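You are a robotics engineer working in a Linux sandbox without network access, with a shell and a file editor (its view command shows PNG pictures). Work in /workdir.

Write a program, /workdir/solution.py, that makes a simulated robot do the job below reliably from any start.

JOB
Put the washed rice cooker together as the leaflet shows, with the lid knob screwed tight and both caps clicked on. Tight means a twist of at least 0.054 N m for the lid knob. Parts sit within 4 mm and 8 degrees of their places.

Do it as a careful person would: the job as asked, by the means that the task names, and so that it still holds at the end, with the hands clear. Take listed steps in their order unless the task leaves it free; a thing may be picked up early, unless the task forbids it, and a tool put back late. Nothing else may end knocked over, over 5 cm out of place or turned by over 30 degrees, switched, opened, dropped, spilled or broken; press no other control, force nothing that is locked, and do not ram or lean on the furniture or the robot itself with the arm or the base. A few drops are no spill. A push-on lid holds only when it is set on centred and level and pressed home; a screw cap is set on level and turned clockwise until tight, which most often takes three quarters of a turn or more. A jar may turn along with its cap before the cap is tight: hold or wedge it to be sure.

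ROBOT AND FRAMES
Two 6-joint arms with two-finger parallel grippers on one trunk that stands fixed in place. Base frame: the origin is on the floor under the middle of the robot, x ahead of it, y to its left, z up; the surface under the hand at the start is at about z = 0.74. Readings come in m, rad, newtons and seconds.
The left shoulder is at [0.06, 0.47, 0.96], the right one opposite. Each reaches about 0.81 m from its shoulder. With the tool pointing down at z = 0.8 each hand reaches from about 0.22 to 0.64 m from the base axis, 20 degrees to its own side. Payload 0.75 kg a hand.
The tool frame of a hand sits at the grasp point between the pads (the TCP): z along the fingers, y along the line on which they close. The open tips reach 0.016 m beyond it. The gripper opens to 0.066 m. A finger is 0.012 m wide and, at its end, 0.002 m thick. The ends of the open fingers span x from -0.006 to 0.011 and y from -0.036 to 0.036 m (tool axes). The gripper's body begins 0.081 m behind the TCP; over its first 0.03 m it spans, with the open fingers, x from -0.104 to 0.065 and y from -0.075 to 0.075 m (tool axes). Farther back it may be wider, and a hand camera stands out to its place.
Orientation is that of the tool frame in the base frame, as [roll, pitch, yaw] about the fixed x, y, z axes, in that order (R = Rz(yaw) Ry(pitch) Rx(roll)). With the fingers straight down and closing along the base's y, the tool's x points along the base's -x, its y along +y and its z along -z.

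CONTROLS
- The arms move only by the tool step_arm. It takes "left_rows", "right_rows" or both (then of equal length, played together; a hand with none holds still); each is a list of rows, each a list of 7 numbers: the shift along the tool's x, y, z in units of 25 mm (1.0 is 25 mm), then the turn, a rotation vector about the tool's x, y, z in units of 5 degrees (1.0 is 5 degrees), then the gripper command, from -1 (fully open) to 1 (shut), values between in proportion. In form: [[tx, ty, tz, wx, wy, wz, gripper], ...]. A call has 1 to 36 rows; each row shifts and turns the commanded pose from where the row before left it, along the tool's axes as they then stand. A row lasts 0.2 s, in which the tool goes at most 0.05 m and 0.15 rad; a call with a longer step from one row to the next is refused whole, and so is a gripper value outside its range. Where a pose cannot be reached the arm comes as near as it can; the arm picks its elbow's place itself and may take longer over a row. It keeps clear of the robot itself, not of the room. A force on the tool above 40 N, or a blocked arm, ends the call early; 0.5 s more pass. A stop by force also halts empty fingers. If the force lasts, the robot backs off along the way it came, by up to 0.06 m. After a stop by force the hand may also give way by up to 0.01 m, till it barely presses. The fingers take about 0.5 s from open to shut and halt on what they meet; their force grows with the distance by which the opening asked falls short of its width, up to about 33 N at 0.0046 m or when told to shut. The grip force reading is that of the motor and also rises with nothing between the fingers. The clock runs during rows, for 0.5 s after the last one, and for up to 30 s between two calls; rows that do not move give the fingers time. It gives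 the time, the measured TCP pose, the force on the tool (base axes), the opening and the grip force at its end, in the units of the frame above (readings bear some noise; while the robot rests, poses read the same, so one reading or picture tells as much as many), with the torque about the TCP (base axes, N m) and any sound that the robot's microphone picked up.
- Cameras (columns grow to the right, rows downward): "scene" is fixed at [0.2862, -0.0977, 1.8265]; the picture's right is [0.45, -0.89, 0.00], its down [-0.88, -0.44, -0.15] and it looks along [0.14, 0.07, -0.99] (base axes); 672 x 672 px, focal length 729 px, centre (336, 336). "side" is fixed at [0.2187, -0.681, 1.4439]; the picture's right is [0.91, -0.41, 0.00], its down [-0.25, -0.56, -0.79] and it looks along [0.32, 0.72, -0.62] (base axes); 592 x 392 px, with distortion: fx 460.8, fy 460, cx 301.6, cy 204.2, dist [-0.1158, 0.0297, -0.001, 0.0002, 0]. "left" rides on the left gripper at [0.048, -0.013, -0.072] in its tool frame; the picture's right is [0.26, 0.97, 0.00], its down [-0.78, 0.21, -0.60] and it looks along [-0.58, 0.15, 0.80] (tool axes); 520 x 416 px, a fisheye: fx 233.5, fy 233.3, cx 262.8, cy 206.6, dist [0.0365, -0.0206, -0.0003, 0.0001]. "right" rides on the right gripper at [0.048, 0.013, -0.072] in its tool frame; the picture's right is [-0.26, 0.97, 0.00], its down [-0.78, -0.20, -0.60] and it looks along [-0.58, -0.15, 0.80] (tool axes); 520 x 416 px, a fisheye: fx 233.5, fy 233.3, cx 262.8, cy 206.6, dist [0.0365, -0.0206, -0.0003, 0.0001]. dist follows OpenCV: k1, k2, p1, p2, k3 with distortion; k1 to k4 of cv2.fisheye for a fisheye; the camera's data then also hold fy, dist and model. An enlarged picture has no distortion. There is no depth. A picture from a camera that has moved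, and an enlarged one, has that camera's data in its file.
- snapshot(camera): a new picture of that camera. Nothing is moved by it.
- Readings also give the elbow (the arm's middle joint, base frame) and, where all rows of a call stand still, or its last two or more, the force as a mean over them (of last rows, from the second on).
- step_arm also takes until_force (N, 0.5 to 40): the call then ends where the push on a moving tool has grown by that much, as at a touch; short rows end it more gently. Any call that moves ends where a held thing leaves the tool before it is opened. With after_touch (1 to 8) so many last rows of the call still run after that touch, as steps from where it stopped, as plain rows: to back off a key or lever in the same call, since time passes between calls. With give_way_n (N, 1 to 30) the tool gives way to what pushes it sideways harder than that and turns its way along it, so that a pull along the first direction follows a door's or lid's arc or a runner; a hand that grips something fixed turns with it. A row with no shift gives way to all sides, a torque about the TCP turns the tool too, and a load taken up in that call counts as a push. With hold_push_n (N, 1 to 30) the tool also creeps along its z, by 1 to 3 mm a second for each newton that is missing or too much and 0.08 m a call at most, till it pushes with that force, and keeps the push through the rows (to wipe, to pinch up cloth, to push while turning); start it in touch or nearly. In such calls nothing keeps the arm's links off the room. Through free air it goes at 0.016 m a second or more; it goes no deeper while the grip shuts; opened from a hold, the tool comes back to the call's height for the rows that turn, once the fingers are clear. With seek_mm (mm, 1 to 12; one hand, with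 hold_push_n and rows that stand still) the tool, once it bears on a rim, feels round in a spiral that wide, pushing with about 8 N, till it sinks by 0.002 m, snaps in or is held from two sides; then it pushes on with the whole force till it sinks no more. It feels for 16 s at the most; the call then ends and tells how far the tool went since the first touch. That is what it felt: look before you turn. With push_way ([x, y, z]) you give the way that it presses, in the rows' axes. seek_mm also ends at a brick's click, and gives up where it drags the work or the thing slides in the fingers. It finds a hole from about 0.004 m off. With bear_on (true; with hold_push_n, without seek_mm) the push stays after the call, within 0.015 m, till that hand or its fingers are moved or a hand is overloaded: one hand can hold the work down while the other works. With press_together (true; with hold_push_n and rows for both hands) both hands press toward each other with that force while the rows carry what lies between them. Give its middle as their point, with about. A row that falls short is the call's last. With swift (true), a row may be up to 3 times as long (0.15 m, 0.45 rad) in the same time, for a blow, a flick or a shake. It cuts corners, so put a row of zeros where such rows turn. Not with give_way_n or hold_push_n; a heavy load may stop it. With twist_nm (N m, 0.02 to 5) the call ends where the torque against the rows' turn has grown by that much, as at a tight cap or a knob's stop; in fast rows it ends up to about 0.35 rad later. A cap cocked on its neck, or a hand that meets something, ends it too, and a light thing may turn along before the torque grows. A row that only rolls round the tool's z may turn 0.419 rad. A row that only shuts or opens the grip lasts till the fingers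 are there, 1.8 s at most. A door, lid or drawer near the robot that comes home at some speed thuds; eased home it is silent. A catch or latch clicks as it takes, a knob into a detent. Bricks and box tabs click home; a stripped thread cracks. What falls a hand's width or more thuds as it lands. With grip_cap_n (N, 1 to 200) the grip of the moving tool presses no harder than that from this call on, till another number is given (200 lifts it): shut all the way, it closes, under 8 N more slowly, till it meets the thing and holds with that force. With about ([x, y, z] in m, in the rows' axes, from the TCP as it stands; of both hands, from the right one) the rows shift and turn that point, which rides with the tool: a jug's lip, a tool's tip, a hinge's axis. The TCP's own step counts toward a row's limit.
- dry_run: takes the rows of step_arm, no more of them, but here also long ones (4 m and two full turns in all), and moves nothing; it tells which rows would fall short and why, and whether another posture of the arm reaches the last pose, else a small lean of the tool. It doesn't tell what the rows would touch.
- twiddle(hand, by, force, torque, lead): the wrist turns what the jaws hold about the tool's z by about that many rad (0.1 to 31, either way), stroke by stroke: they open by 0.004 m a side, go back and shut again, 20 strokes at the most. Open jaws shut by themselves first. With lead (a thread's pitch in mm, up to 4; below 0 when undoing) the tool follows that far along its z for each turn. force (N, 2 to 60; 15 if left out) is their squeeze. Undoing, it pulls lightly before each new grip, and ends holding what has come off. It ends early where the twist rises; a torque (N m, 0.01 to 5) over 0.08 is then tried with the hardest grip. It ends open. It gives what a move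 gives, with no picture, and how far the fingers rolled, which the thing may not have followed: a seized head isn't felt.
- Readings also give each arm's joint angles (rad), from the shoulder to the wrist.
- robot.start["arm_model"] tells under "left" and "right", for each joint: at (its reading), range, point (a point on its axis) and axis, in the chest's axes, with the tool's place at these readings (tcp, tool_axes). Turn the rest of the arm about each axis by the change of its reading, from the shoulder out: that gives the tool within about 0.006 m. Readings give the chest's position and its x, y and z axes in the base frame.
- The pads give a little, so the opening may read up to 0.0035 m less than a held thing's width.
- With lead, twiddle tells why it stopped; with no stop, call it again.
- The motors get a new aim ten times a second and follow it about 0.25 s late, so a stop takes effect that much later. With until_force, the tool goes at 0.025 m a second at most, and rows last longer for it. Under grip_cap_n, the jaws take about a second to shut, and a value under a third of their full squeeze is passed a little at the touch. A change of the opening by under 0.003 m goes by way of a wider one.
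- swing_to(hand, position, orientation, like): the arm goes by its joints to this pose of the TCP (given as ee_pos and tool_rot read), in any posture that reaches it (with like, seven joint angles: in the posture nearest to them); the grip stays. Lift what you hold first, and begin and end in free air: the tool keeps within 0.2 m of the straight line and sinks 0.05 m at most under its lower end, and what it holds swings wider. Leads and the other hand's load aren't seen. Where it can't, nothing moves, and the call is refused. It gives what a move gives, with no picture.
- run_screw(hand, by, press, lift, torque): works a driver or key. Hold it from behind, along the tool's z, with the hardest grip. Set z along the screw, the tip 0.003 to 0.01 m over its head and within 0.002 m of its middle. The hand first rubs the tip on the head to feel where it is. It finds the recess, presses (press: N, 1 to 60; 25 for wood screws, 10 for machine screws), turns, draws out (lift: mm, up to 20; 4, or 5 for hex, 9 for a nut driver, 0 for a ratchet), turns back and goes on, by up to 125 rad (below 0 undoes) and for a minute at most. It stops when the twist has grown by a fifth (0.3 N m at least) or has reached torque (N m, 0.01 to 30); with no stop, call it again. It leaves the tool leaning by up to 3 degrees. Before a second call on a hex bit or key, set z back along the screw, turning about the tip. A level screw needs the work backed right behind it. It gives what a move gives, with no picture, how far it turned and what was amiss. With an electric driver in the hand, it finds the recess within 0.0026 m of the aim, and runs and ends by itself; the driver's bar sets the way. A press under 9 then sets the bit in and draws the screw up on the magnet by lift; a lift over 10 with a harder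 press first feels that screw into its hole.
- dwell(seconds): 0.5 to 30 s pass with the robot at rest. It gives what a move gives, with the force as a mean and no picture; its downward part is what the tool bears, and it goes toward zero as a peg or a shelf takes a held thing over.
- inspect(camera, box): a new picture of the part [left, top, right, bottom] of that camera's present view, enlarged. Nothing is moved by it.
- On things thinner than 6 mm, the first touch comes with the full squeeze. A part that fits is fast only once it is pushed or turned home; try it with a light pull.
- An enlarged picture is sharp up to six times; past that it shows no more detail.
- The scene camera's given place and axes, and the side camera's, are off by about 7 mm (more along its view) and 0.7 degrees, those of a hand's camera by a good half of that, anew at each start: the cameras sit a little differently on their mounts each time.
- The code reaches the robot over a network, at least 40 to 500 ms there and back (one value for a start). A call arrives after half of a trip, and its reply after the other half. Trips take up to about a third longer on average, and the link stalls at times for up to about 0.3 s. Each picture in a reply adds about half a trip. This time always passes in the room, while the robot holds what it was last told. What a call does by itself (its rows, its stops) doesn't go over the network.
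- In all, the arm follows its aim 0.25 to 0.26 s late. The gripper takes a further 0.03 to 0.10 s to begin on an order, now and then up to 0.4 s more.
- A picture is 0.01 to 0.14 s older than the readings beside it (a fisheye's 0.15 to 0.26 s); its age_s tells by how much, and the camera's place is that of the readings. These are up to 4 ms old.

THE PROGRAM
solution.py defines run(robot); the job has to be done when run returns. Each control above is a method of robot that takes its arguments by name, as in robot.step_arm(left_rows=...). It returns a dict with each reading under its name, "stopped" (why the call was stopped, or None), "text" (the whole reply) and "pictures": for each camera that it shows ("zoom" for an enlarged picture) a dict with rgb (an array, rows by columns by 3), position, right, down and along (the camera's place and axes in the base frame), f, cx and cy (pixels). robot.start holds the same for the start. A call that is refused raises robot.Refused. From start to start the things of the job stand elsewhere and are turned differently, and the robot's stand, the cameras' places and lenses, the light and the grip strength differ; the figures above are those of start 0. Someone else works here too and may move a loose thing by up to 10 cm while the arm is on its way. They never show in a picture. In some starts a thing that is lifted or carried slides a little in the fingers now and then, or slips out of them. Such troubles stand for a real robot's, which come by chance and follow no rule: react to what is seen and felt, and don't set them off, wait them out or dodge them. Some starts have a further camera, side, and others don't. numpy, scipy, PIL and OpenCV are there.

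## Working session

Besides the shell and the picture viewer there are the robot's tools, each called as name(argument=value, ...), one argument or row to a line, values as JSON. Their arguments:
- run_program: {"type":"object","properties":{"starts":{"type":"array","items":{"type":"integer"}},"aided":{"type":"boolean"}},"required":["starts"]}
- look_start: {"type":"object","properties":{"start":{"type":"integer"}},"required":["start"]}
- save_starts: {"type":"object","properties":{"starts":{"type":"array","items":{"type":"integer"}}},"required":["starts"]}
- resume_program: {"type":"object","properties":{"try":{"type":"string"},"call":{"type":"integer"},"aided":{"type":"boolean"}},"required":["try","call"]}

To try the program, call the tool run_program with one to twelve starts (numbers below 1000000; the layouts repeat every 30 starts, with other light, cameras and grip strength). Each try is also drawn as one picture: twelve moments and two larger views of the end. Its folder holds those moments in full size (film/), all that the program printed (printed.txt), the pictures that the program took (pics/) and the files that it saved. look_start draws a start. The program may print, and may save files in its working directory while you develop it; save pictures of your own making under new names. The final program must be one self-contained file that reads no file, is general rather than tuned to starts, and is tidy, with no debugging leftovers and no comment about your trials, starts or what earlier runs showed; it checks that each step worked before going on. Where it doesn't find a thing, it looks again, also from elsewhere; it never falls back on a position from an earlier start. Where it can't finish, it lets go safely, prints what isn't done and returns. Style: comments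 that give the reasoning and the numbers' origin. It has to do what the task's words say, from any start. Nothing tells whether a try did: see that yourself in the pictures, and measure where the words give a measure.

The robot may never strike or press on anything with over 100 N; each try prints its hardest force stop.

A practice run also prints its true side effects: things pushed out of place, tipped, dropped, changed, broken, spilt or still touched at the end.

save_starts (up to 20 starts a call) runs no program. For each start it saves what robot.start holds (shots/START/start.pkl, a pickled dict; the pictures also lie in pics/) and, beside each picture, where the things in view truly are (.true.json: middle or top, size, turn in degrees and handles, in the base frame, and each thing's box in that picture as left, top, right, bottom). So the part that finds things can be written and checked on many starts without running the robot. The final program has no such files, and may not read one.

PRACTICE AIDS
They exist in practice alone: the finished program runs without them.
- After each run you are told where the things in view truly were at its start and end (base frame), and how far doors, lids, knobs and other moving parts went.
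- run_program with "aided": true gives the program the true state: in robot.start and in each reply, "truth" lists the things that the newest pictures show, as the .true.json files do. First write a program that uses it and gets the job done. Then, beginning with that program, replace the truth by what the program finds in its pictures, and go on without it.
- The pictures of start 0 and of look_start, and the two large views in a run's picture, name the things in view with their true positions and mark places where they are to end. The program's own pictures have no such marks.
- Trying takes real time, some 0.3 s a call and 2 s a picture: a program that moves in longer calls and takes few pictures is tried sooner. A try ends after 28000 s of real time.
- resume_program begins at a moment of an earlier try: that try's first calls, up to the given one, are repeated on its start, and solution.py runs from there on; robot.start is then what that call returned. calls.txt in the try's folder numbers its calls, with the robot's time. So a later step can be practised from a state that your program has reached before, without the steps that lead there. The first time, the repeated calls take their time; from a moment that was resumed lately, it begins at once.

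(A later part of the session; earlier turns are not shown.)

```bash
cd /workdir && cat src/30_view.py src/40_arm.py
```

```text
# ---------------------------------------------------------------- pictures

PIXEL_ORIGIN = 0.5  # the cameras' data count from a pixel's corner, arrays from its middle
EDGE_STEP = 0.12  # a step in brightness of this share counts as half an edge


class Lens:
    """A camera's projection and its pose in the world."""

    def __init__(self, picture):
        self.size = np.array(picture['rgb'].shape[1::-1])
        self.focal = np.array([picture['f'], picture.get('fy', picture['f'])])
        self.centre = np.array([picture['cx'], picture['cy']]) - PIXEL_ORIGIN
        self.fisheye = picture.get('model') == 'fisheye'
        self.dist = np.array(picture.get('dist', np.zeros(5)), float)
        axes = np.column_stack([picture['right'], picture['down'], picture['along']])
        self.pose = frame(Rotation.from_matrix(axes).as_matrix(), picture['position'])

    @property
    def eye(self):
        return self.pose[:3, 3]

    def pixels(self, points):
        local = (points - self.eye) @ self.pose[:3, :3]
        k = self.dist
        if self.fisheye:
            off_axis = norm(local[..., :2]) + 1e-12
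            angle = np.arctan2(off_axis, local[..., 2])
            flat = local[..., :2] * (angle * np.polyval([*k[3::-1], 1], angle ** 2) / off_axis)[..., None]
        else:
            flat = local[..., :2] / np.maximum(local[..., 2:], 1e-4)
            flat = flat * np.polyval([k[1], k[0], 1], np.minimum(dot(flat, flat), 1.5))[..., None]
        return flat * self.focal + self.centre

    def rays(self, pixels):
        """Sight lines through pixels of a picture without distortion."""
        flat = (np.asarray(pixels, float) - self.centre) / self.focal
        return np.concatenate([flat, np.ones_like(flat[..., :1])], -1) @ self.pose[:3, :3].T

    def on_level(self, pixels, height):
        ray = self.rays(pixels)
        return self.eye + ray * ((height - self.eye[2]) / ray[..., 2:])

    def box_around(self, point, radius):
        """The square of the picture that holds a ball, moved inside the borders; None if the ball is out of view."""
        middle = self.pixels(point)
        if (point - self.eye) @ self.pose[:3, 2] < 0.01 or not self.shows(middle):
            return None
        half = np.clip(self.focal[0] * np.arctan(radius / norm(point - self.eye)), 20, self.size.min() / 2 - 1)
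        middle = np.clip(middle, half, self.size - half)
        return [int(b) for b in (*(middle - half), *(middle + half))]

    def shows(self, pixels, margin=3):
        inside = ((pixels > margin) & (pixels < self.size - 1 - margin)).all(-1)
        if self.fisheye:
            inside &= norm(pixels - self.centre) < 1.08 * self.focal[0]  # the picture's round border
        return inside


def sample(image, pixels):
    flat = np.ascontiguousarray(pixels.reshape(len(pixels), -1, 2), np.float32)
    values = cv2.remap(image, flat, None, cv2.INTER_LINEAR, borderMode=cv2.BORDER_REPLICATE)
    return values.reshape(pixels.shape[:-1] + image.shape[2:])


class View(Lens):
    """A picture prepared for finding edges. `screens` lists (shape, pose) of what may stand in the way."""

    def __init__(self, picture):
        super().__init__(picture)
        self.rgb = np.ascontiguousarray(picture['rgb'])
        self.screens = []
        # In the logarithm an edge in shadow is as strong as in the light; the offset keeps the grain down.
        self.tone = np.log(cv2.GaussianBlur(self.rgb.astype(np.float32), (0, 0), 0.8) + 14)
        self.blurred = {}

    def slopes(self, blur):
        """Gradients along columns and rows, of the brightness and of two colour differences."""
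        if blur not in self.blurred:
            mix = np.array([[0.33, 0.34, 0.33], [1.0, -1.0, 0], [0.4, 0.4, -0.8]], np.float32)
            image = cv2.GaussianBlur(self.tone @ mix.T, (0, 0), blur)
            scale = np.hypot(blur, 1.2) * 2.5 / 8  # a sharp step of 1 then gives a slope of about 1
            self.blurred[blur] = [cv2.Sobel(image, -1, 1 - i, i, scale=scale) for i in (0, 1)]
        return self.blurred[blur]

    def strength(self, pixels, normals, blur):
        """How clearly an edge with these normals shows at these pixels, from 0 to nearly 1."""
        by_x, by_y = (sample(s, pixels) for s in self.slopes(blur))
        normals = normals.reshape(len(normals), *[1] * (pixels.ndim - 2), 2).astype(np.float32)
        across = norm(by_x * normals[..., :1] + by_y * normals[..., 1:])
        along = norm(by_y * normals[..., :1] - by_x * normals[..., 1:])
        step = np.maximum(across - along, 0)
        return step / (step + EDGE_STEP)

    def edges(self, shape, pose, spacing=3.0):
        """The visible edge samples of a shape: their index, world points, pixels and normals in the picture."""
        eye = carry(inverse(pose), self.eye)
        point, tangent, outside, facing, _ = shape.outline(eye)
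        world = carry(pose, point)
        pixels = self.pixels(world)
        index = np.flatnonzero(facing & self.shows(pixels))
        index = index[~shape.hides(eye, outside[index])]
        for other, place in self.screens:
            if other is not shape and len(index):
                back = inverse(place)
                index = index[~other.hides(carry(back, self.eye), carry(back @ pose, outside[index]))]
        along = unit(self.pixels(world[index] + 1e-4 * tangent[index] @ pose[:3, :3].T) - pixels[index])
        # Samples that crowd in the picture tell nothing new.
        cell = np.column_stack([pixels[index] // spacing, abs(along[:, 0]) > 0.7])
        first = np.sort(np.unique(cell, axis=0, return_index=True)[1])
        index, along = index[first], along[first]
        return index, world[index], pixels[index], along[:, ::-1] * [1, -1]

    def match(self, pixels, normals, reach):
        """For each sample: the offset along its normal to the likeliest edge within reach, and its strength."""
        blur = 0.7 if reach < 7 else 1.5 if reach < 16 else 3.0
        offsets = np.linspace(-reach, reach, 25)
        lines = pixels[:, None] + offsets[:, None] * normals[:, None]
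        aside = normals[:, None, ::-1] * [1, -1] * (1 + blur)
        profile = sum(self.strength(lines + k * aside, normals, blur) for k in (-1, 0, 1)) / 3
        left, here, right = profile[:, :-2], profile[:, 1:-1], profile[:, 2:]
        worth = here * ((here >= left) & (here > right)) * np.exp(-1.5 * (offsets[1:-1] / reach) ** 2)
        best = np.arange(len(pixels)), worth.argmax(1)
        between = (right - left)[best] / (2 * (2 * here - left - right)[best] + 1e-9)
        return offsets[1:-1][best[1]] + np.clip(between, -0.5, 0.5) * reach / 12, here[best] * (worth[best] > 0)

    def rates(self, world, normals, origin):
        """Pixels along each normal per step (see nudged) of a pose with this origin."""
        here = self.pixels(world)
        by_shift = np.column_stack([dot(self.pixels(world + 1e-5 * axis) - here, normals) for axis in (X, Y, Z)]) / 1e-5
        return np.hstack([by_shift, np.cross(world - origin, by_shift)])

    def scale(self, point):
        """Pixels per metre at that point."""
        return self.focal[0] / norm(point - self.eye)


class Fit:
    """A pose found in pictures: how well the edges agree (0 to 1) and what they tell of it (an inverse covariance)."""

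    def __init__(self, pose, score, info, count):
        self.pose, self.score, self.info, self.count = pose, score, info, count


def doubts(pose, pivot, sizes):
    """The spread (see refine) of a pose that may shift along the pivot's axes and turn about them by these sizes."""
    axes = pivot[:3, :3].T
    steps = np.block([[axes, 0 * axes], [np.cross(axes, pose[:3, 3] - pivot[:3, 3]), axes]])
    return steps.T * sizes


def refine(views, shape, pose, spread, reaches=(12, 8, 5, 3, 3), anchor=None):
    """Moves a shape (or one for each view) onto the edges in the views.

    `spread` is the doubt about the anchor pose: 3 shifts and 3 turns, or six likely steps as columns.
    """
    shapes = shape if isinstance(shape, list) else [shape] * len(views)
    anchor = pose if anchor is None else anchor
    spread = np.diag(spread) if np.ndim(spread) == 1 else spread
    prior = np.linalg.inv(spread @ spread.T)
    info, weight = np.zeros((6, 6)), np.zeros(0)
    for reach in reaches:
        rows = []
        for view, shape in zip(views, shapes):
            _, world, pixels, normals = view.edges(shape, pose)
            if len(world):
                rows.append((view.rates(world, normals, pose[:3, 3]), *view.match(pixels, normals, reach)))
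        if not rows:
            return Fit(pose, 0.0, info, 0)
        rates, offsets, strength = (np.concatenate(column) for column in zip(*rows))
        step, pull = np.zeros(6), prior @ gap(pose, anchor)
        for width in (1.0, 0.6, 0.4, 0.3, 0.3):
            weight = strength / (1 + ((offsets - rates @ step) / max(width * reach, 1.2)) ** 2) ** 2
            # Neighbouring samples share their error, so all of them count as some 40 with a pixel of noise.
            trust = weight * min(1, 80 / len(weight)) / max(1, reach / 5) ** 2
            info = rates.T @ (rates * trust[:, None])
            step = np.linalg.solve(info + prior, rates.T @ (offsets * trust) + pull)
        pose = nudged(pose, step)
    return Fit(pose, weight.mean(), info, len(weight))


def slides(view, shape, pose, radius, count=3, level=False):
    """The best few poses among shifts of up to `radius` across the view (or along the level, as on a table)."""
    _, world, pixels, normals = view.edges(shape, pose, spacing=6)
    if len(world) < 6:
        return []
    keep = np.unique(np.linspace(0, len(world) - 1, 160).astype(int))
    middle = world.mean(0)
    span = max(radius * view.scale(middle), 4)
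    pitch = max(span / 24, 2.0)
    ticks = np.arange(-int(span / pitch), int(span / pitch) + 1) * pitch
    moves = np.stack(np.meshgrid(ticks, ticks), -1)
    blur = 1.5 if pitch < 3 else 3.0 if pitch < 6 else 5.0
    worth = view.strength(pixels[keep, None, None] + moves, normals[keep], blur).mean(0)
    peaks = np.argwhere(worth >= cv2.dilate(worth, np.ones((3, 3))))
    peaks = peaks[np.argsort(-worth[tuple(peaks.T)])[:count]]
    basis = np.array([X, Y]) if level else np.linalg.svd((middle - view.eye)[None])[2][1:]
    rate = (view.pixels(middle + 1e-4 * basis) - view.pixels(middle)) / 1e-4
    return [(worth[tuple(p)], shift(moves[tuple(p)] @ np.linalg.inv(rate) @ basis) @ pose) for p in peaks]


def locate(views, shape, guesses, spread, radius, count=3, level=False):
    """The best fit of a shape near any of the guessed poses. The search runs in the first view."""
    starts = [s for guess in guesses for s in slides(views[0], shape, guess, radius, count, level)]
    starts = [pose for _, pose in sorted(starts, key=lambda s: -s[0])[:count]] or guesses[:1]
    fits = [refine(views, shape, start, spread, (14, 9, 6, 4)) for start in starts]
    best = max(fits, key=lambda f: f.score)
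    return refine(views, shape, best.pose, spread, (5, 3, 3), anchor=starts[fits.index(best)])



# ---------------------------------------------------------------- arms

# Link lengths from robot.start["arm_model"]: the upper arm is 0.3 m long with a 0.06 m kink.
UPPER_ARM, KINK, FOREARM, HAND = np.hypot(0.3, 0.06), np.arctan2(0.06, 0.3), 0.3, 0.1997
REAL_JOINTS = [0, 1, 3, 4, 5, 6]  # the third of the seven readings is a dummy
# Friction gives each joint a play: half of the way that its aim must go back before it follows (rad, measured).
# The shoulder also hangs below its aim, by so much for each metre that the elbow, the wrist and the tool
# reach out, and its play grows by a share of that.
PLAY = np.array([2.1, 4.5, 6.0, 3.2, 4.0, 3.4]) * 1e-3
SAG_PER_M, PLAY_PER_SAG = (0.015, 0.0184, 0.0173), 0.72
SHOULDER = np.eye(6)[1]
SHOULDER_STIFFNESS = 230  # N m/rad, from the force readings while pressing
# How far the true arm may be from the read one: joint zeros, sag (shoulder, elbow, wrist), base, tool.
ARM_DOUBT = np.r_[0.03, 0.02, 0.02, 0.07, 0.03, 0.03, 0.02, 0.01, 0.01, [0.015] * 3, [0.006] * 3, [0.002] * 3, [0.007] * 3]
OPEN = 0.066
PAD = np.array([2.5, 0, 10]) * MM  # the middle of the pads' front part, in the tool's axes


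def finger_edges(width):
    """The sharp edges of both fingers that the hand's camera sees, measured in its pictures."""
    shape = Shape()
    lines = [((-2.4, 0, 16), (-22.1, 5.5, -40), 24), ((-2.4, 0, 16), (7.3, 0, 16), 6),
             ((7.3, 1.9, 16), (14.6, 17.8, -20), 18)]
    for side in (-1, 1):
        for start, end, count in lines:
            start, end = (np.array([start, end]) * MM + Y * width / 2) * [1, side, 1]
            shape.add_edge(np.linspace(start, end, count + 2)[1:-1], unit(end - start), X, X, 0)
    return shape


def finger_screen(width):
    """A little more than what the fingers hide from the hand's camera."""
    tip = [(-3.4, -0.7, 17), (8.3, -0.7, 17), (8.3, 3, 17), (-3.4, 3, 17),
           (-23, 4.7, -40), (-24, 27, -40), (20, 29.5, -40), (22, 4.7, -40)]
    root = [(-17, 3, -22), (19, 3, -22), (19, 21, -22), (31, 5, -38), (31, 29, -38), (32, 6, -52), (32, 30, -52),
            (-29, 5, -52), (-29, 30, -52), (-20, 7, -85), (20, 7, -85), (-20, 30, -85), (20, 30, -85)]
    shape = Shape()
    for side, corners in itertools.product((-1, 1), (tip, root)):
        shape.hull((np.array(corners) + Y * width / MM / 2) * [1, side, 1])
    return shape


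class Trouble(Exception):
    """A step went wrong in a way that calls for letting go and a fresh look."""


class Arm:
    """One arm. Joints are as they are read; `pose` and `solve` go between them and where the fingers truly are."""

    def __init__(self, robot, name):
        self.robot, self.name = robot, name
        self.sign = -1 if name == 'left' else 1
        model = robot.start['arm_model'][name]
        self.shoulder = np.array(robot.start['chest position']) + model['point'][1]
        self.low, self.high = np.array(model['range'])[REAL_JOINTS].T
        self.low[4] = 0.12  # a wrist that stays bent one way never passes its singular pose
        self.base, self.mount = np.eye(4), np.eye(4)
        self.sightings = []
        self.set_errors(np.zeros(len(ARM_DOUBT)))
        self.lead = np.zeros(6)  # how far each joint's aim is ahead of it
        self.opening, self.heard = OPEN, ''
        self.take_reading(robot.start)
        self.lens = Lens(robot.start['pictures'][name])
        self.camera = inverse(self.read_pose) @ self.lens.pose

    # -- geometry

    def links(self, joints):
        """The elbow, the wrist and the tool's pose of an arm without errors, in the base frame."""
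        q = np.moveaxis(joints, -1, 0)
        waist = turns(Z, self.sign * q[0])
        elbow = self.shoulder + UPPER_ARM * (waist @ turns(Y, q[1] + KINK))[..., 2]
        fore = waist @ turns(Y, q[1] + q[2])
        wrist = elbow + FOREARM * fore[..., 2]
        hand = fore @ turns(Z, self.sign * q[3]) @ turns(Y, q[4]) @ turns(Z, self.sign * q[5])
        return elbow, wrist, frame(hand, wrist + HAND * hand[..., 2])

    def unfold(self, pose):
        """The joints of an arm without errors for a pose in the base frame."""
        wrist = pose[..., :3, 3] - HAND * pose[..., :3, 2] - self.shoulder
        span = norm(wrist)
        rise = np.arccos(np.clip((UPPER_ARM ** 2 + span ** 2 - FOREARM ** 2) / (2 * UPPER_ARM * span), -1, 1))
        bend = np.arccos(np.clip((span ** 2 - UPPER_ARM ** 2 - FOREARM ** 2) / (2 * UPPER_ARM * FOREARM), -1, 1))
        upper = np.arctan2(norm(wrist[..., :2]), wrist[..., 2]) - rise
        hand = (turns(Z, heading(wrist)) @ turns(Y, upper + bend)).swapaxes(-1, -2) @ pose[..., :3, :3]
        return np.stack([self.sign * heading(wrist), upper - KINK, bend + KINK, self.sign * heading(hand[..., 2]),
                         tilt(hand), self.sign * np.arctan2(hand[..., 2, 1], -hand[..., 2, 0])], -1)

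    def set_errors(self, errors):
        self.errors = errors
        self.origin = nudged(np.eye(4), errors[9:15]) @ self.base
        self.tool = nudged(np.eye(4), errors[15:])

    def bent(self, joints):
        """What each joint truly has more than it reads: its zero's error and its sag under the arm's weight."""
        upper, fore = joints[..., 1] + KINK, joints[..., 1] + joints[..., 2]
        hand = np.sin(fore) * np.cos(joints[..., 4]) + np.cos(fore) * np.sin(joints[..., 4]) * np.cos(joints[..., 3])
        more = np.zeros(joints.shape) + self.errors[:6]
        more[..., 1] += self.errors[6] * (0.5 * np.sin(upper) + 0.3 * np.sin(fore) - 0.5)
        more[..., 2] += self.errors[7] * (np.sin(fore) - 1 + 0.2 * hand)
        more[..., 4] += self.errors[8] * hand
        return more

    def pose(self, joints=None):
        joints = self.joints if joints is None else joints
        return self.origin @ self.links(joints + self.bent(joints))[2] @ self.tool

    def solve(self, poses):
        true = self.unfold(inverse(self.origin) @ poses @ inverse(self.tool))
        return true - self.bent(true - self.bent(true))

    def room(self, joints):
        """How far the joints are from their ends and the elbow from straight (rad); below zero is out of reach."""
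        straight = KINK + 0.17 + max(0, -self.errors[2])
        return np.minimum(np.minimum(joints - self.low, self.high - joints).min(-1) - 0.04, joints[..., 2] - straight)

    def learn(self, joints, fit):
        """Takes in a sighting of the fixed things, which showed them at fit.pose instead of at the origin."""
        # The model can't follow the arm more closely than 0.4 mm and 0.1 degrees at the hand.
        seen = inverse(fit.pose) @ self.pose(joints)
        lever = np.eye(6)
        lever[:3, 3:] = np.cross(seen[:3, 3], np.eye(3))
        doubt = lever @ np.linalg.inv(fit.info + np.eye(6)) @ lever.T + np.diag([0.4 * MM] * 3 + [0.1 * DEG] * 3) ** 2
        self.sightings.append((joints, seen, np.linalg.cholesky(np.linalg.inv(doubt)).T))

        def misfit(errors):
            self.set_errors(errors)
            return np.concatenate([errors / ARM_DOUBT] + [w @ gap(s, self.pose(q)) for q, s, w in self.sightings])

        self.set_errors(least_squares(misfit, self.errors, x_scale=ARM_DOUBT, loss='soft_l1', f_scale=2.5).x)

    # -- moves

    def take_reading(self, reply):
        self.reply = reply
        # The pose is given more finely than the joints are.
        rotation = Rotation.from_euler('xyz', reply[self.name + '_tool_rot']).as_matrix()
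        self.read_pose = frame(rotation, reply[self.name + '_ee_pos'])
        self.joints = self.unfold(self.read_pose)
        self.width = reply[self.name + '_width']

    def reaches(self, joints):
        """How far the elbow, the wrist and the tool stand out from the shoulder."""
        elbow, wrist, tool = self.links(joints)
        outward = turns(Z, self.sign * joints[..., 0])[..., 0]
        return np.stack([dot(p - self.shoulder, outward) for p in (elbow, wrist, tool[..., :3, 3])], -1)

    def sag(self, joints):
        return (self.reaches(joints) @ SAG_PER_M)[..., None] * SHOULDER

    def play(self, joints):
        return PLAY + PLAY_PER_SAG * self.sag(joints)

    def strain(self, joints, push):
        """The further lead of the shoulder that presses the hand down by so many newtons."""
        return push * self.reaches(joints)[..., 2:] / SHOULDER_STIFFNESS * SHOULDER

    def row(self, step=np.zeros(6)):
        return [*map(float, step[:3] / 0.025), *map(float, step[3:] / (5 * DEG)), float(1 - 2 * self.opening / OPEN)]

    def send(self, rows, **options):
        for first in range(0, len(rows), 36):
            self.take_reading(self.robot.step_arm(**{self.name + '_rows': rows[first:first + 36]}, **options))
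            self.heard += ' '.join(line for line in self.reply['text'].splitlines() if line.startswith('heard'))
            if self.reply['stopped']:
                self.lead = self.sag(self.joints)  # a stop sets the aim to the reading
                raise Trouble(self.reply['stopped'])

    def follow(self, path, pace=0.045, rest=2, push=0.0, **options):
        """Goes through the joint postures of the path, at most `pace` metres a row, making up for the joints' play."""
        start = self.joints
        path = np.vstack([start, path])
        path = np.vstack([start] + [np.linspace(a, b, int(abs(b - a).max() / 0.02) + 2)[1:]
                                    for a, b in zip(path, path[1:])])
        turned, slacks = start, [np.clip(self.lead / self.play(start), -1, 1)]
        for joints in path[1:]:
            moved = abs(joints - turned) > 3e-4
            slacks.append(np.where(moved, np.sign(joints - turned), slacks[-1]))
            turned = np.where(moved, joints, turned)
        aims = path + self.play(path) * slacks + self.strain(path, push)
        self.drive(np.vstack([start + self.lead, aims[1:]]), pace, rest, **options)
        play = self.play(self.joints)
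        self.lead = np.where(SHOULDER * push, self.lead, np.clip(self.lead, -play, play))
        # A shoulder that has just moved freely is at the end of its play, however wide that is here.
        way, since = slacks[-1][1], np.flatnonzero(np.r_[True, np.array(slacks)[1:, 1] != slacks[-1][1]])[-1]
        asked, went = way * (path[-1, 1] - path[since, 1]), way * (self.joints[1] - path[since, 1])
        if not push and went > max(2e-3, min(0.5 * asked, 0.008)):
            self.lead[1] = way * play[1]

    def drive(self, aims, pace, rest, **options):
        """Leads the joints' aims through these postures, of which the first is the present aim."""
        last, aims = aims[-1], aims - self.sag(aims)
        poses = self.links(aims)[2]
        steps = np.array([gap(a, b) for a, b in zip(poses, poses[1:])])
        cost = np.max([norm(steps[:, :3]) / pace, norm(steps[:, 3:]) / min(0.14, 6 * pace),
                       abs(np.diff(aims, axis=0)).max(1) / 0.2], 0)
        way = np.r_[0, np.cumsum(cost + 1e-9)]
        # The first and the last row of a long way are half as long, which spares what is carried a jolt.
        sizes = np.ones(int(np.ceil(way[-1]))) if way[-1] < 3 else np.r_[0.5, np.ones(int(way[-1])), 0.5]
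        marks = np.r_[0, np.cumsum(sizes)] / sizes.sum() * way[-1]
        poses = self.links(np.column_stack([np.interp(marks, way, column) for column in aims.T]))[2]
        rows = [self.row(gap(np.eye(4), inverse(a) @ b)) for a, b in zip(poses, poses[1:])]
        self.send(rows + [self.row()] * rest, **options)
        self.lead = last - self.joints

    def rates(self, point):
        """The step (see nudged) of a point of the tool for each radian of each joint, as columns."""
        poses = self.pose(self.joints + np.vstack([np.zeros(6), 1e-5 * np.eye(6)])) @ shift(point)
        return np.column_stack([gap(poses[0], pose) for pose in poses[1:]]) / 1e-5

    def miss(self, goal, point):
        return gap(self.pose() @ shift(point), goal @ shift(point))

    def small_change(self, miss, point, lever=0.03):
        """The joints' turns that best make up a small miss of a point of the tool.

        A joint that has to turn back does so only roughly, and the shoulder hardly at all, so these are
        spared, at the cost of a slight tilt: a degree weighs as much as half a millimetre.
        """
        weights = np.array([1, 1, 0.35, lever, lever, lever])
        rates = weights[:, None] * self.rates(point)
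        rough = norm(rates.T) * np.array([0.8, 0, 2.5, 2, 2, 2]) * 1e-3
        best = np.inf, None
        for ways in itertools.product((1, -1), (1,), *[(1, -1)] * 4):
            sizes, left = nnls(np.vstack([rates * ways, 0.012 * np.eye(6)]), np.r_[weights * miss, np.zeros(6)])
            back = (sizes > 0) * np.clip(1 - ways * self.lead / self.play(self.joints), 0, 2) / 2
            best = min(best, (np.hypot(left, norm(back * rough)), sizes * ways), key=lambda b: b[0])
        return best[1]

    def lower(self, goal, point, height=0.0, within=0.8 * MM, way=Z):
        """Comes down along a way, in ever shorter steps, till a point of the tool is that high over its place at the goal."""
        for _ in range(10):
            miss = self.miss(goal, point)
            above, aside = -miss[2] - height, miss[:3] - way * miss[2]
            if above < 1.2 * MM and norm(aside) < within and norm(miss[3:]) < 4 * DEG:
                break
            miss[:3] = aside - way * (min(0.6 * above, 0.03) if above > 3 * MM else max(above - 0.5 * MM, 0))
            change = self.small_change(miss, point, 0.03 + 4 * np.clip(above, 0, 0.02))
            self.follow([self.joints + change], pace=0.008)
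        return self.miss(goal, point)

    def bear(self, change=np.zeros(6), push=0.0, pace=0.008, rest=2, **options):
        """A small move in touch with something, with the shoulder pressing the hand down by `push` newtons."""
        play = self.play(self.joints)
        lead = np.where(abs(change) > 3e-4, np.sign(change) * play, self.lead)
        lead = np.where(SHOULDER, play + self.strain(self.joints, push), lead)
        self.drive(self.joints + np.array([self.lead, change + lead]), pace, rest, **options)
        self.lead = np.where(SHOULDER, self.lead, np.clip(self.lead, -play, play))

    def line(self, pose, **options):
        """Goes straight to the pose."""
        here = self.pose()
        self.follow(self.solve(between(here, pose, int(norm(gap(here, pose)[:3]) / 0.01) + 1)), **options)

    def set_fingers(self, opening, **options):
        self.opening = float(np.clip(opening, 0, OPEN))
        self.send([self.row()] * 2, **options)

    def check_hold(self, width):
        """The pads give by up to 3.5 mm; empty fingers shut to almost nothing, and press just as hard."""
        if not (max(width - 4.5 * MM, 0.8 * MM) < self.width < width + 2.5 * MM and self.reply[self.name + '_grasp_force'] > 10):
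            raise Trouble('the fingers do not hold it')

    def grip(self, width):
        self.set_fingers(0)
        if self.reply[self.name + '_grasp_force'] < 20:  # the gripper is sometimes slow to begin
            self.set_fingers(0)
        self.check_hold(width)

    # -- the hand's camera

    def eye_pose(self, tool=None):
        return (self.pose() if tool is None else tool) @ self.mount @ self.camera

    def view(self, box=None):
        """A picture, placed by the arm's model."""
        if box is None:
            reply = self.robot.snapshot(camera=self.name)
        else:
            reply = self.robot.inspect(camera=self.name, box=[int(b) for b in box])
        view = View(reply['pictures'][self.name if box is None else 'zoom'])
        view.pose = self.pose() @ self.mount @ inverse(self.read_pose) @ view.pose
        view.tool = shift(view.eye - self.eye_pose()[:3, 3]) @ self.pose()  # the joints creep after a reading
        view.screens = [(finger_screen(self.width), view.tool)]
        return view

    def close_view(self, point, radius):
        """An enlarged picture of a ball in the world, if the camera has it in view."""
        self.lens.pose = self.eye_pose()
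        box = self.lens.box_around(point, radius)
        return None if box is None else self.view(box)

    def find_fingers(self):
        """The camera sits a few millimetres off on its mount; the fingers in its pictures tell how."""
        views, shapes = [], []
        for opening in (0.028, OPEN):
            self.set_fingers(opening)
            view = self.view(FINGER_BOX)
            view.pose, view.screens = inverse(self.pose()) @ view.pose, []
            views.append(view)
            shapes.append(finger_edges(self.width))
        spread = [4 * MM] * 3 + [0.4 * DEG] * 3
        starts = [pose for depth in (-4, 0, 4) for _, pose in
                  slides(views[0], shapes[0], shift(unit(PAD - views[0].eye) * depth * MM), 9 * MM, 2)]
        fit = max((refine(views, shapes, start, spread, (20, 14, 9, 6, 4, 3), np.eye(4)) for start in starts),
                  key=lambda f: f.score)
        if fit.score > 0.4:
            self.mount = inverse(fit.pose) @ self.mount
        return fit


FINGER_BOX = (150, 90, 380, 320)  # the part of a hand's picture that holds the open fingers
```

```bash
cd /workdir && cat src/50_things.py src/55_room.py src/60_cell.py
```

```text
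# ---------------------------------------------------------------- the things
# The world's origin is the middle of the cooker's foot, with x from its switch to its back and z up.
# All sizes (mm) were measured in the cameras' pictures. A part's own axes are those of the world when it is in place.

def cooker_shape():
    shape = Shape().lathe([(0, 0), (72, 0), (80.2, 20), (80.2, 99.1, 0), (78.9, 105, 0), (66.8, 105, 0), (63.9, 102, 0),
                           (63.9, 49.5), (59.7, 49.5, 0), (0, 49.5)], count=128)
    shape.block(cuboid(-110, -70, -30.3, 30.3, 17.7, 42.2), 2)  # the switch's panel
    shape.block(cuboid(-97.5, -95.3, -7.2, 7.2, 42.2, 52), 0.3, spacing=1)  # the switch's blade
    shape.block(cuboid(-24, 24, 84.8, 117, 46.5, 65.5), 0.4, hollow=cuboid(-21.1, 21.1, 87.8, 114, 50, 65.5))  # tray
    shape.block(cuboid(-14, 14, -95, -76, 41, 50), 0.8)  # the tongue's foot
    tongue = [(-7.9, 50), (7.9, 50), (7.9, 74.1), (5.15, 78.2), (-5.15, 78.2), (-7.9, 74.1)]
    return shape.block([[(x, y, z) for x, z in tongue] for y in (-89.6, -86)], 0.3, spacing=1)


def with_board(shape):
    return shape.block(cuboid(-230, 100, -310, 310, -10, 0), 1, spacing=6)


def switch_cap_shape():
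    return Shape().block(cuboid(-7.5, 7.5, -13, 13, 0, 14.6), 0.7, cuboid(-1.75, 1.75, -7.8, 7.8, 0, 10), spacing=0.8)


def cup_shape():
    return Shape().block(cuboid(-20, 20, -12, 12, 0, 38), 0.4, cuboid(-17, 17, -9, 9, 4, 38), spacing=1.2)


def pot_shape():
    return Shape().lathe([(0, 0), (60.3, 0, 1), (60.3, 75), (66, 75, 0), (66, 78, 0), (58.2, 78, 0), (58.2, 3), (0, 3)],
                         count=96)


def basket_shape():
    return Shape().lathe([(0, 0), (56.1, 0, 0), (56.1, 23.7), (66, 23.7, 0), (66, 27, 0), (53.4, 27, 0), (53.4, 4), (8, 4),
                          (8, 36, 1.5), (0, 36)], count=96)


def lid_shape():
    shape = Shape().lathe([(0, 0), (51.5, 0), (51.5, 6), (67, 6, 0), (67, 10, 0), (53.9, 10, 0), (32, 20), (12.2, 24.5),
                           (12.2, 27, 0.5), (0, 27)], count=96)
    shape.lathe([(2.55, 26), (2.55, 38, 0.8), (0, 38)], count=16)  # the stud
    return shape.lathe([(10, 14), (10, 23, 0.5), (5.6, 23), (5.6, 32, 0.3), (3, 32, 0), (3, 27)], at=(37.5, 0), count=32)


def vent_shape():
    """The lid's vent alone, from the height at which its cap sits."""
    return Shape().lathe([(10, -9), (10, 0, 0.5), (5.6, 0), (5.6, 9, 0.3), (3, 9, 0), (3, 4)], count=32)


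def knob_shape():
    return Shape().lathe([(3.3, 14), (3.3, 0, 0), (16, 0, 0.5), (16, 22, 3.3), (0, 22)], count=64)


def vent_cap_shape():
    return Shape().lathe([(6, 10), (6, 0, 0), (9.5, 0, 0.5), (9.5, 14, 1), (0, 14)], count=48)


def holder_shape():
    shape = Shape().block(cuboid(-28, 28, -10, 10, 0, 42), 0.4, cuboid(-25, 25, -7, 7, 4, 42), spacing=1.2)
    return shape.block(cuboid(-11.6, 11.6, 10, 18, 0, 30), 0.4, cuboid(-8.6, 8.6, 10.01, 15, 0, 30), spacing=1.2)


def paddle_shape():
    blade = [(-23, 0), (23, 0), (23, 44), (8.5, 70), (-8.5, 70), (-23, 44)]
    handle = [(-8.5, 70), (8.5, 70), (10.3, 141), (6.3, 145), (-6.3, 145), (-10.3, 141)]
    shape = Shape()
    for outline in (blade, handle):
        shape.block([[(x, y, z) for x, z in outline] for y in (-4.5, 4.5)], 1.5)
    return shape


def stand_shape():
    return Shape().block(cuboid(-30.3, 30.3, -11.3, 11.3, 0, 32), 0.4, cuboid(-24.5, 24.5, -5.8, 5.8, 2, 32))


# ---------------------------------------------------------------- keeping clear

class Thing:
    """A shape at a pose in the world."""

    home, order = np.eye(4), 1

    def __init__(self, name, shape, pose=None):
        self.name, self.shape, self.pose = name, shape, pose
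        self.low, self.high = shape.skin.min(0), shape.skin.max(0)
        self.middle = (self.low + self.high) / 2
        self.radius = norm(shape.skin - self.middle).max()

    def at(self, pose):
        twin = copy.copy(self)
        twin.pose = pose
        return twin

    @property
    def centre(self):
        return carry(self.pose, self.middle)


def finger_points():
    """Points on the finger on the +y side when shut, from its cross-sections (z; x from, to; y from, to)."""
    sections = np.array([(16, -2.4, 7.3, 0, 2), (0, -8, 11.5, 1.6, 9), (-20, -15, 19, 3.5, 19), (-38, -22, 31, 5.3, 29),
                         (-52, -29, 32, 6, 30), (-81, -20, 20, 7, 30)])
    points = []
    for z in (16, 13, 10, 6, 2, -2, -7, -12, -18, -24, -31, -38, -45, -52, -62, -72):
        x0, x1, y0, y1 = (np.interp(-z, -sections[:, 0], column) for column in sections.T[1:])
        points += [(x, y, z) for x in np.linspace(x0, x1, 3 if z > -10 else 4) for y in (y0, y1)]
        points += [(x, (y0 + y1) / 2, z) for x in (x0, x1) if z < -10]
    return np.array(points) * MM


FINGER = finger_points()
# The rest of the hand as balls (x, y, z, radius): rails, motor, wrist, the bracket at the back, and the camera.
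PALM = np.array([(x, y, -94, 18) for x in (-5, 5) for y in range(-60, 61, 20)] +
                [(-12, 0, -120, 38), (-8, 0, -160, 38), (0, 0, -200, 42)] +
                [(x, y, -122, 24) for x in (-55, -78, -100) for y in (-10, 10)] +
                [(x, y, z, 14) for x, z in ((50, -76), (52, -96), (32, -92)) for y in (-14, 0, 14)]) * MM


def hand_balls(opening, load=None):
    """The hand, and what it holds (a thing posed in the tool's axes), as rows of x, y, z and radius."""
    points = [(FINGER + Y * opening / 2) * [1, side, 1] for side in (-1, 1)]
    if load is not None:
        points.append(carry(load.pose, load.shape.skin))
    return np.vstack([np.pad(np.vstack(points), ((0, 0), (0, 1))), PALM])


def clearance(poses, balls, things, enough=0.03):
    """For each of a stack of poses, the least distance of the balls from the things, up to `enough`."""
    points = carry(poses, balls[:, :3])
    radii = np.broadcast_to(balls[:, 3], points.shape[:2])
    least = np.full(points.shape[:2], enough)
    extent = (norm(balls[:, :3]) + balls[:, 3]).max()
    for thing in things:
        if (norm(poses[:, :3, 3] - thing.centre) < thing.radius + extent + enough).any():
            local = carry(inverse(thing.pose), points)
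            near = np.maximum(thing.low - local, local - thing.high).max(-1) - radii < least
            if near.any():
                least[near] = np.minimum(least[near], thing.shape.distance(local[near]) - radii[near])
    return least.min(1)


# ---------------------------------------------------------------- finding the cooker and the arms' errors

BOARD_HEIGHT = 0.75  # the board is 10 mm thick and lies on a surface at about 0.74 m


class Cell:
    """The robot with its cameras, in the cooker's world."""

    def __init__(self, robot):
        self.robot = robot
        self.arms = [Arm(robot, name) for name in ('left', 'right')]
        self.cooker, self.fixed = cooker_shape(), with_board(cooker_shape())
        self.things = {'cooker': Thing('cooker', self.cooker, np.eye(4)),
                       'board': Thing('board', with_board(Shape()), np.eye(4)),
                       'table': Thing('table', Shape().block(cuboid(-800, 800, -900, 900, -60, -10), spacing=0), np.eye(4)),
                       'unknown': Thing('unknown', Shape().block(cuboid(-300, 200, -400, 400, 0, 150), spacing=0), np.eye(4))}
        self.scene_fix = np.eye(4)
        self.scene_lens = Lens(robot.start['pictures']['scene'])
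        self.scene_given = self.scene_lens.pose

    def scene_view(self, point=None, radius=None):
        if point is None:
            view = View(self.robot.snapshot(camera='scene')['pictures']['scene'])
        else:
            box = self.scene_lens.box_around(np.asarray(point, float), radius)
            if box is None:
                return None
            view = View(self.robot.inspect(camera='scene', box=box)['pictures']['zoom'])
        view.pose = self.scene_fix @ view.pose
        return view

    def rest_joints(self, arm):
        """Folded beside the board, out of the scene camera's view of it."""
        return arm.unfold(tool_pose(arm.shoulder + [0.24, 0.02 * arm.sign, 0.1], 0.0))

    def parked(self, arm):
        return abs(arm.joints - self.rest_joints(arm)).max() < 0.2

    def park(self, arm):
        if not self.parked(arm):
            self.travel(arm, self.rest_joints(arm))

    def find_cooker(self):
        """Sets the world's origin from the scene camera."""
        view = self.scene_view()
        middle = np.array([0.55, 0.05, BOARD_HEIGHT])  # between the arms, where both reach
        spread = [0.02] * 3 + [0.7 * DEG, 0.7 * DEG, 0.3]
        spots = [pose for dx, dy in itertools.product((-0.08, 0.08), (-0.16, 0, 0.16)) for pose in
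                 slides(view, self.cooker, shift(middle + [dx, dy, 0]), 0.09, 1, level=True)]
        spots = [refine([view], self.cooker, pose, spread, (8, 5, 3)) for _, pose in sorted(spots, key=lambda s: -s[0])[:3]]
        spot = max(spots, key=lambda f: f.score).pose[:3, 3]
        views = [self.scene_view(spot + 0.06 * Z, 0.15), view]
        fits = [refine(views[:1], self.cooker, frame(turns(Z, yaw), spot), spread, (14, 9, 6, 4))
                for yaw in np.arange(-180, 180, 12) * DEG]
        fit = refine(views, self.fixed, max(fits, key=lambda f: f.score).pose, spread, (10, 7, 5, 3, 3))
        if fit.score < 0.3:
            return fit
        self.scene_fix = inverse(fit.pose) @ self.scene_fix
        self.scene_lens.pose = self.scene_fix @ self.scene_given
        level = frame(turns(Z, heading(fit.pose[:3, 0])), [*fit.pose[:2, 3], BOARD_HEIGHT])
        for arm in self.arms:
            arm.base = inverse(level)
            arm.set_errors(arm.errors)
        # The robot's own trunk, as dry runs near it show it.
        self.things['trunk'] = Thing('trunk', Shape().block(cuboid(-200, 195, -700, 700, 500, 820), spacing=0), inverse(level))
        return fit

    def sight_cooker(self, arm, wide):
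        """Finds the cooker and the board in the hand's pictures, and teaches the arm's model."""
        view = arm.view()
        spread = [0.03] * 3 + [0.1] * 3
        about = shift(arm.pose()[:3, 3])
        tilts = [np.zeros(3)] + [axis * 4 * DEG * way for axis in (X, Y, Z) for way in (-1, 1) if wide]
        starts = [pose for lean in tilts for _, pose in
                  slides(view, self.cooker, about @ spin(lean) @ inverse(about), 0.035 if wide else 0.02, 2 - wide)]
        fits = [refine([view], self.cooker, start, spread, (12, 8, 6, 4, 3)) for start in starts]
        fit = max(fits, key=lambda f: f.score, default=None)
        close = fit and fit.score > 0.25 and arm.close_view(carry(fit.pose, 0.06 * Z), 0.125)
        if not close:
            return None
        # The board's edges run beside the table's, so they come in only when the cooker alone has said where they are.
        fit = max((refine([close], self.cooker, fit.pose @ spin(Z * yaw * DEG), spread, (12, 8, 6, 4, 3))
                   for yaw in ((0, -5, 5, -10, 10) if wide else (0, -3, 3))), key=lambda f: f.score)
        fit = refine([close, view], self.fixed, fit.pose, spread, (4, 3, 3))
        if fit.score < 0.3:
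            return None
        arm.learn(arm.joints, fit)
        return fit

    def calibrate(self, arm, looks=5):
        """Looks at the cooker from postures that differ as much as they can."""
        course = heading(-carry(arm.origin, arm.shoulder))
        sight = unit(np.array([-0.15, 0, 1]))  # from the camera, clear of the fingers
        poses = np.array([tool_pose(0.06 * Z, course + swing * DEG, lean * DEG) @ spin(X * roll * DEG) @
                          shift(-arm.camera[:3, 3] - sight * away)
                          for swing in range(-150, 181, 30) for lean in (-35, -15, 10, 30, 45) for roll in (-20, 0, 20)
                          for away in (0.25, 0.3)])
        joints = arm.solve(poses)
        # Until the arm is known it may be 3 cm off; the paddle stands 0.147 m high.
        lowest = carry(poses, hand_balls(OPEN)[:, :3])[..., 2].min(1)
        joints = joints[(arm.room(joints) > 0.15) & (lowest > 0.185) & (abs(joints[:, 3]) < 1.3)]
        chosen = joints[norm(joints[:, 3:] - [0, 0.9, 0]).argmin()]
        arm.follow([chosen], rest=2)
        fit = arm.find_fingers()
        note(arm.name, 'fingers', fit.score, gap(np.eye(4), arm.mount) * 1e3, len(joints))
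        apart = np.full(len(joints), np.inf)
        for _ in range(2 * looks):
            fit = self.sight_cooker(arm, wide=len(arm.sightings) < 3)
            note(arm.name, 'look', chosen, fit and (round(fit.score, 2), gap(np.eye(4), fit.pose) * 1e3))
            if len(arm.sightings) >= looks:
                break
            apart = np.minimum(apart, norm((joints - chosen) * [2, 2, 1, 1, 1, 0.4]))
            chosen = joints[apart.argmax()]
            self.travel(arm, chosen)
        note(arm.errors * 1e3)
        note(np.array([gap(s, arm.pose(q)) for q, s, w in arm.sightings]) * 1e3)

    def obstacles(self, *without):
        return [t for t in self.things.values() if t.pose is not None and t.name not in without]

    def travel(self, arm, goal, load=None, pace=0.045, rest=2):
        """Goes through free air to a posture, by way of raised postures where the direct way is too tight."""
        things, balls = self.obstacles(load and load.name), hand_balls(max(arm.opening, arm.width), load)
        ends = np.array([arm.joints, goal])

        def raised(joints, height):
            pose = shift(Z * height) @ arm.pose(joints)
            inward = unit((carry(arm.origin, arm.shoulder) - pose[:3, 3]) * [1, 1, 0])
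            options = arm.solve(shift(np.arange(0, 0.2, 0.01)[:, None] * inward) @ pose)
            return options[(arm.room(options) > 0).argmax()]

        def worth(way):
            path = np.vstack([np.linspace(a, b, int(abs(b - a).max() / 0.04) + 2) for a, b in zip(way, way[1:])])
            poses = arm.pose(path)
            free = clearance(poses, balls, things)
            # Near its ends the way needn't be freer than they are.
            need = np.minimum(*[free[i] + 0.25 * norm(poses[:, :3, 3] - poses[i, :3, 3]) - 2 * MM for i in (0, -1)])
            return (free - np.minimum(need, 0.025)).min()

        best = -np.inf, None
        for first, last in ((0, 0), (0.04, 0.04), (0.1, 0.04), (0.04, 0.1), (0.1, 0.1), (0.18, 0.1), (0.1, 0.18), (0.2, 0.2)):
            way = [ends[0], raised(ends[0], first), raised(ends[1], last), ends[1]] if first else list(ends)
            way.insert(-1, goal - 0.025 * np.eye(6)[1])  # the shoulder's last move is downward, as its next will be
            best = max(best, (worth(way), way), key=lambda b: b[0])
            if best[0] >= 0:
                break
        arm.follow(best[1][1:], pace=pace, rest=rest)
```

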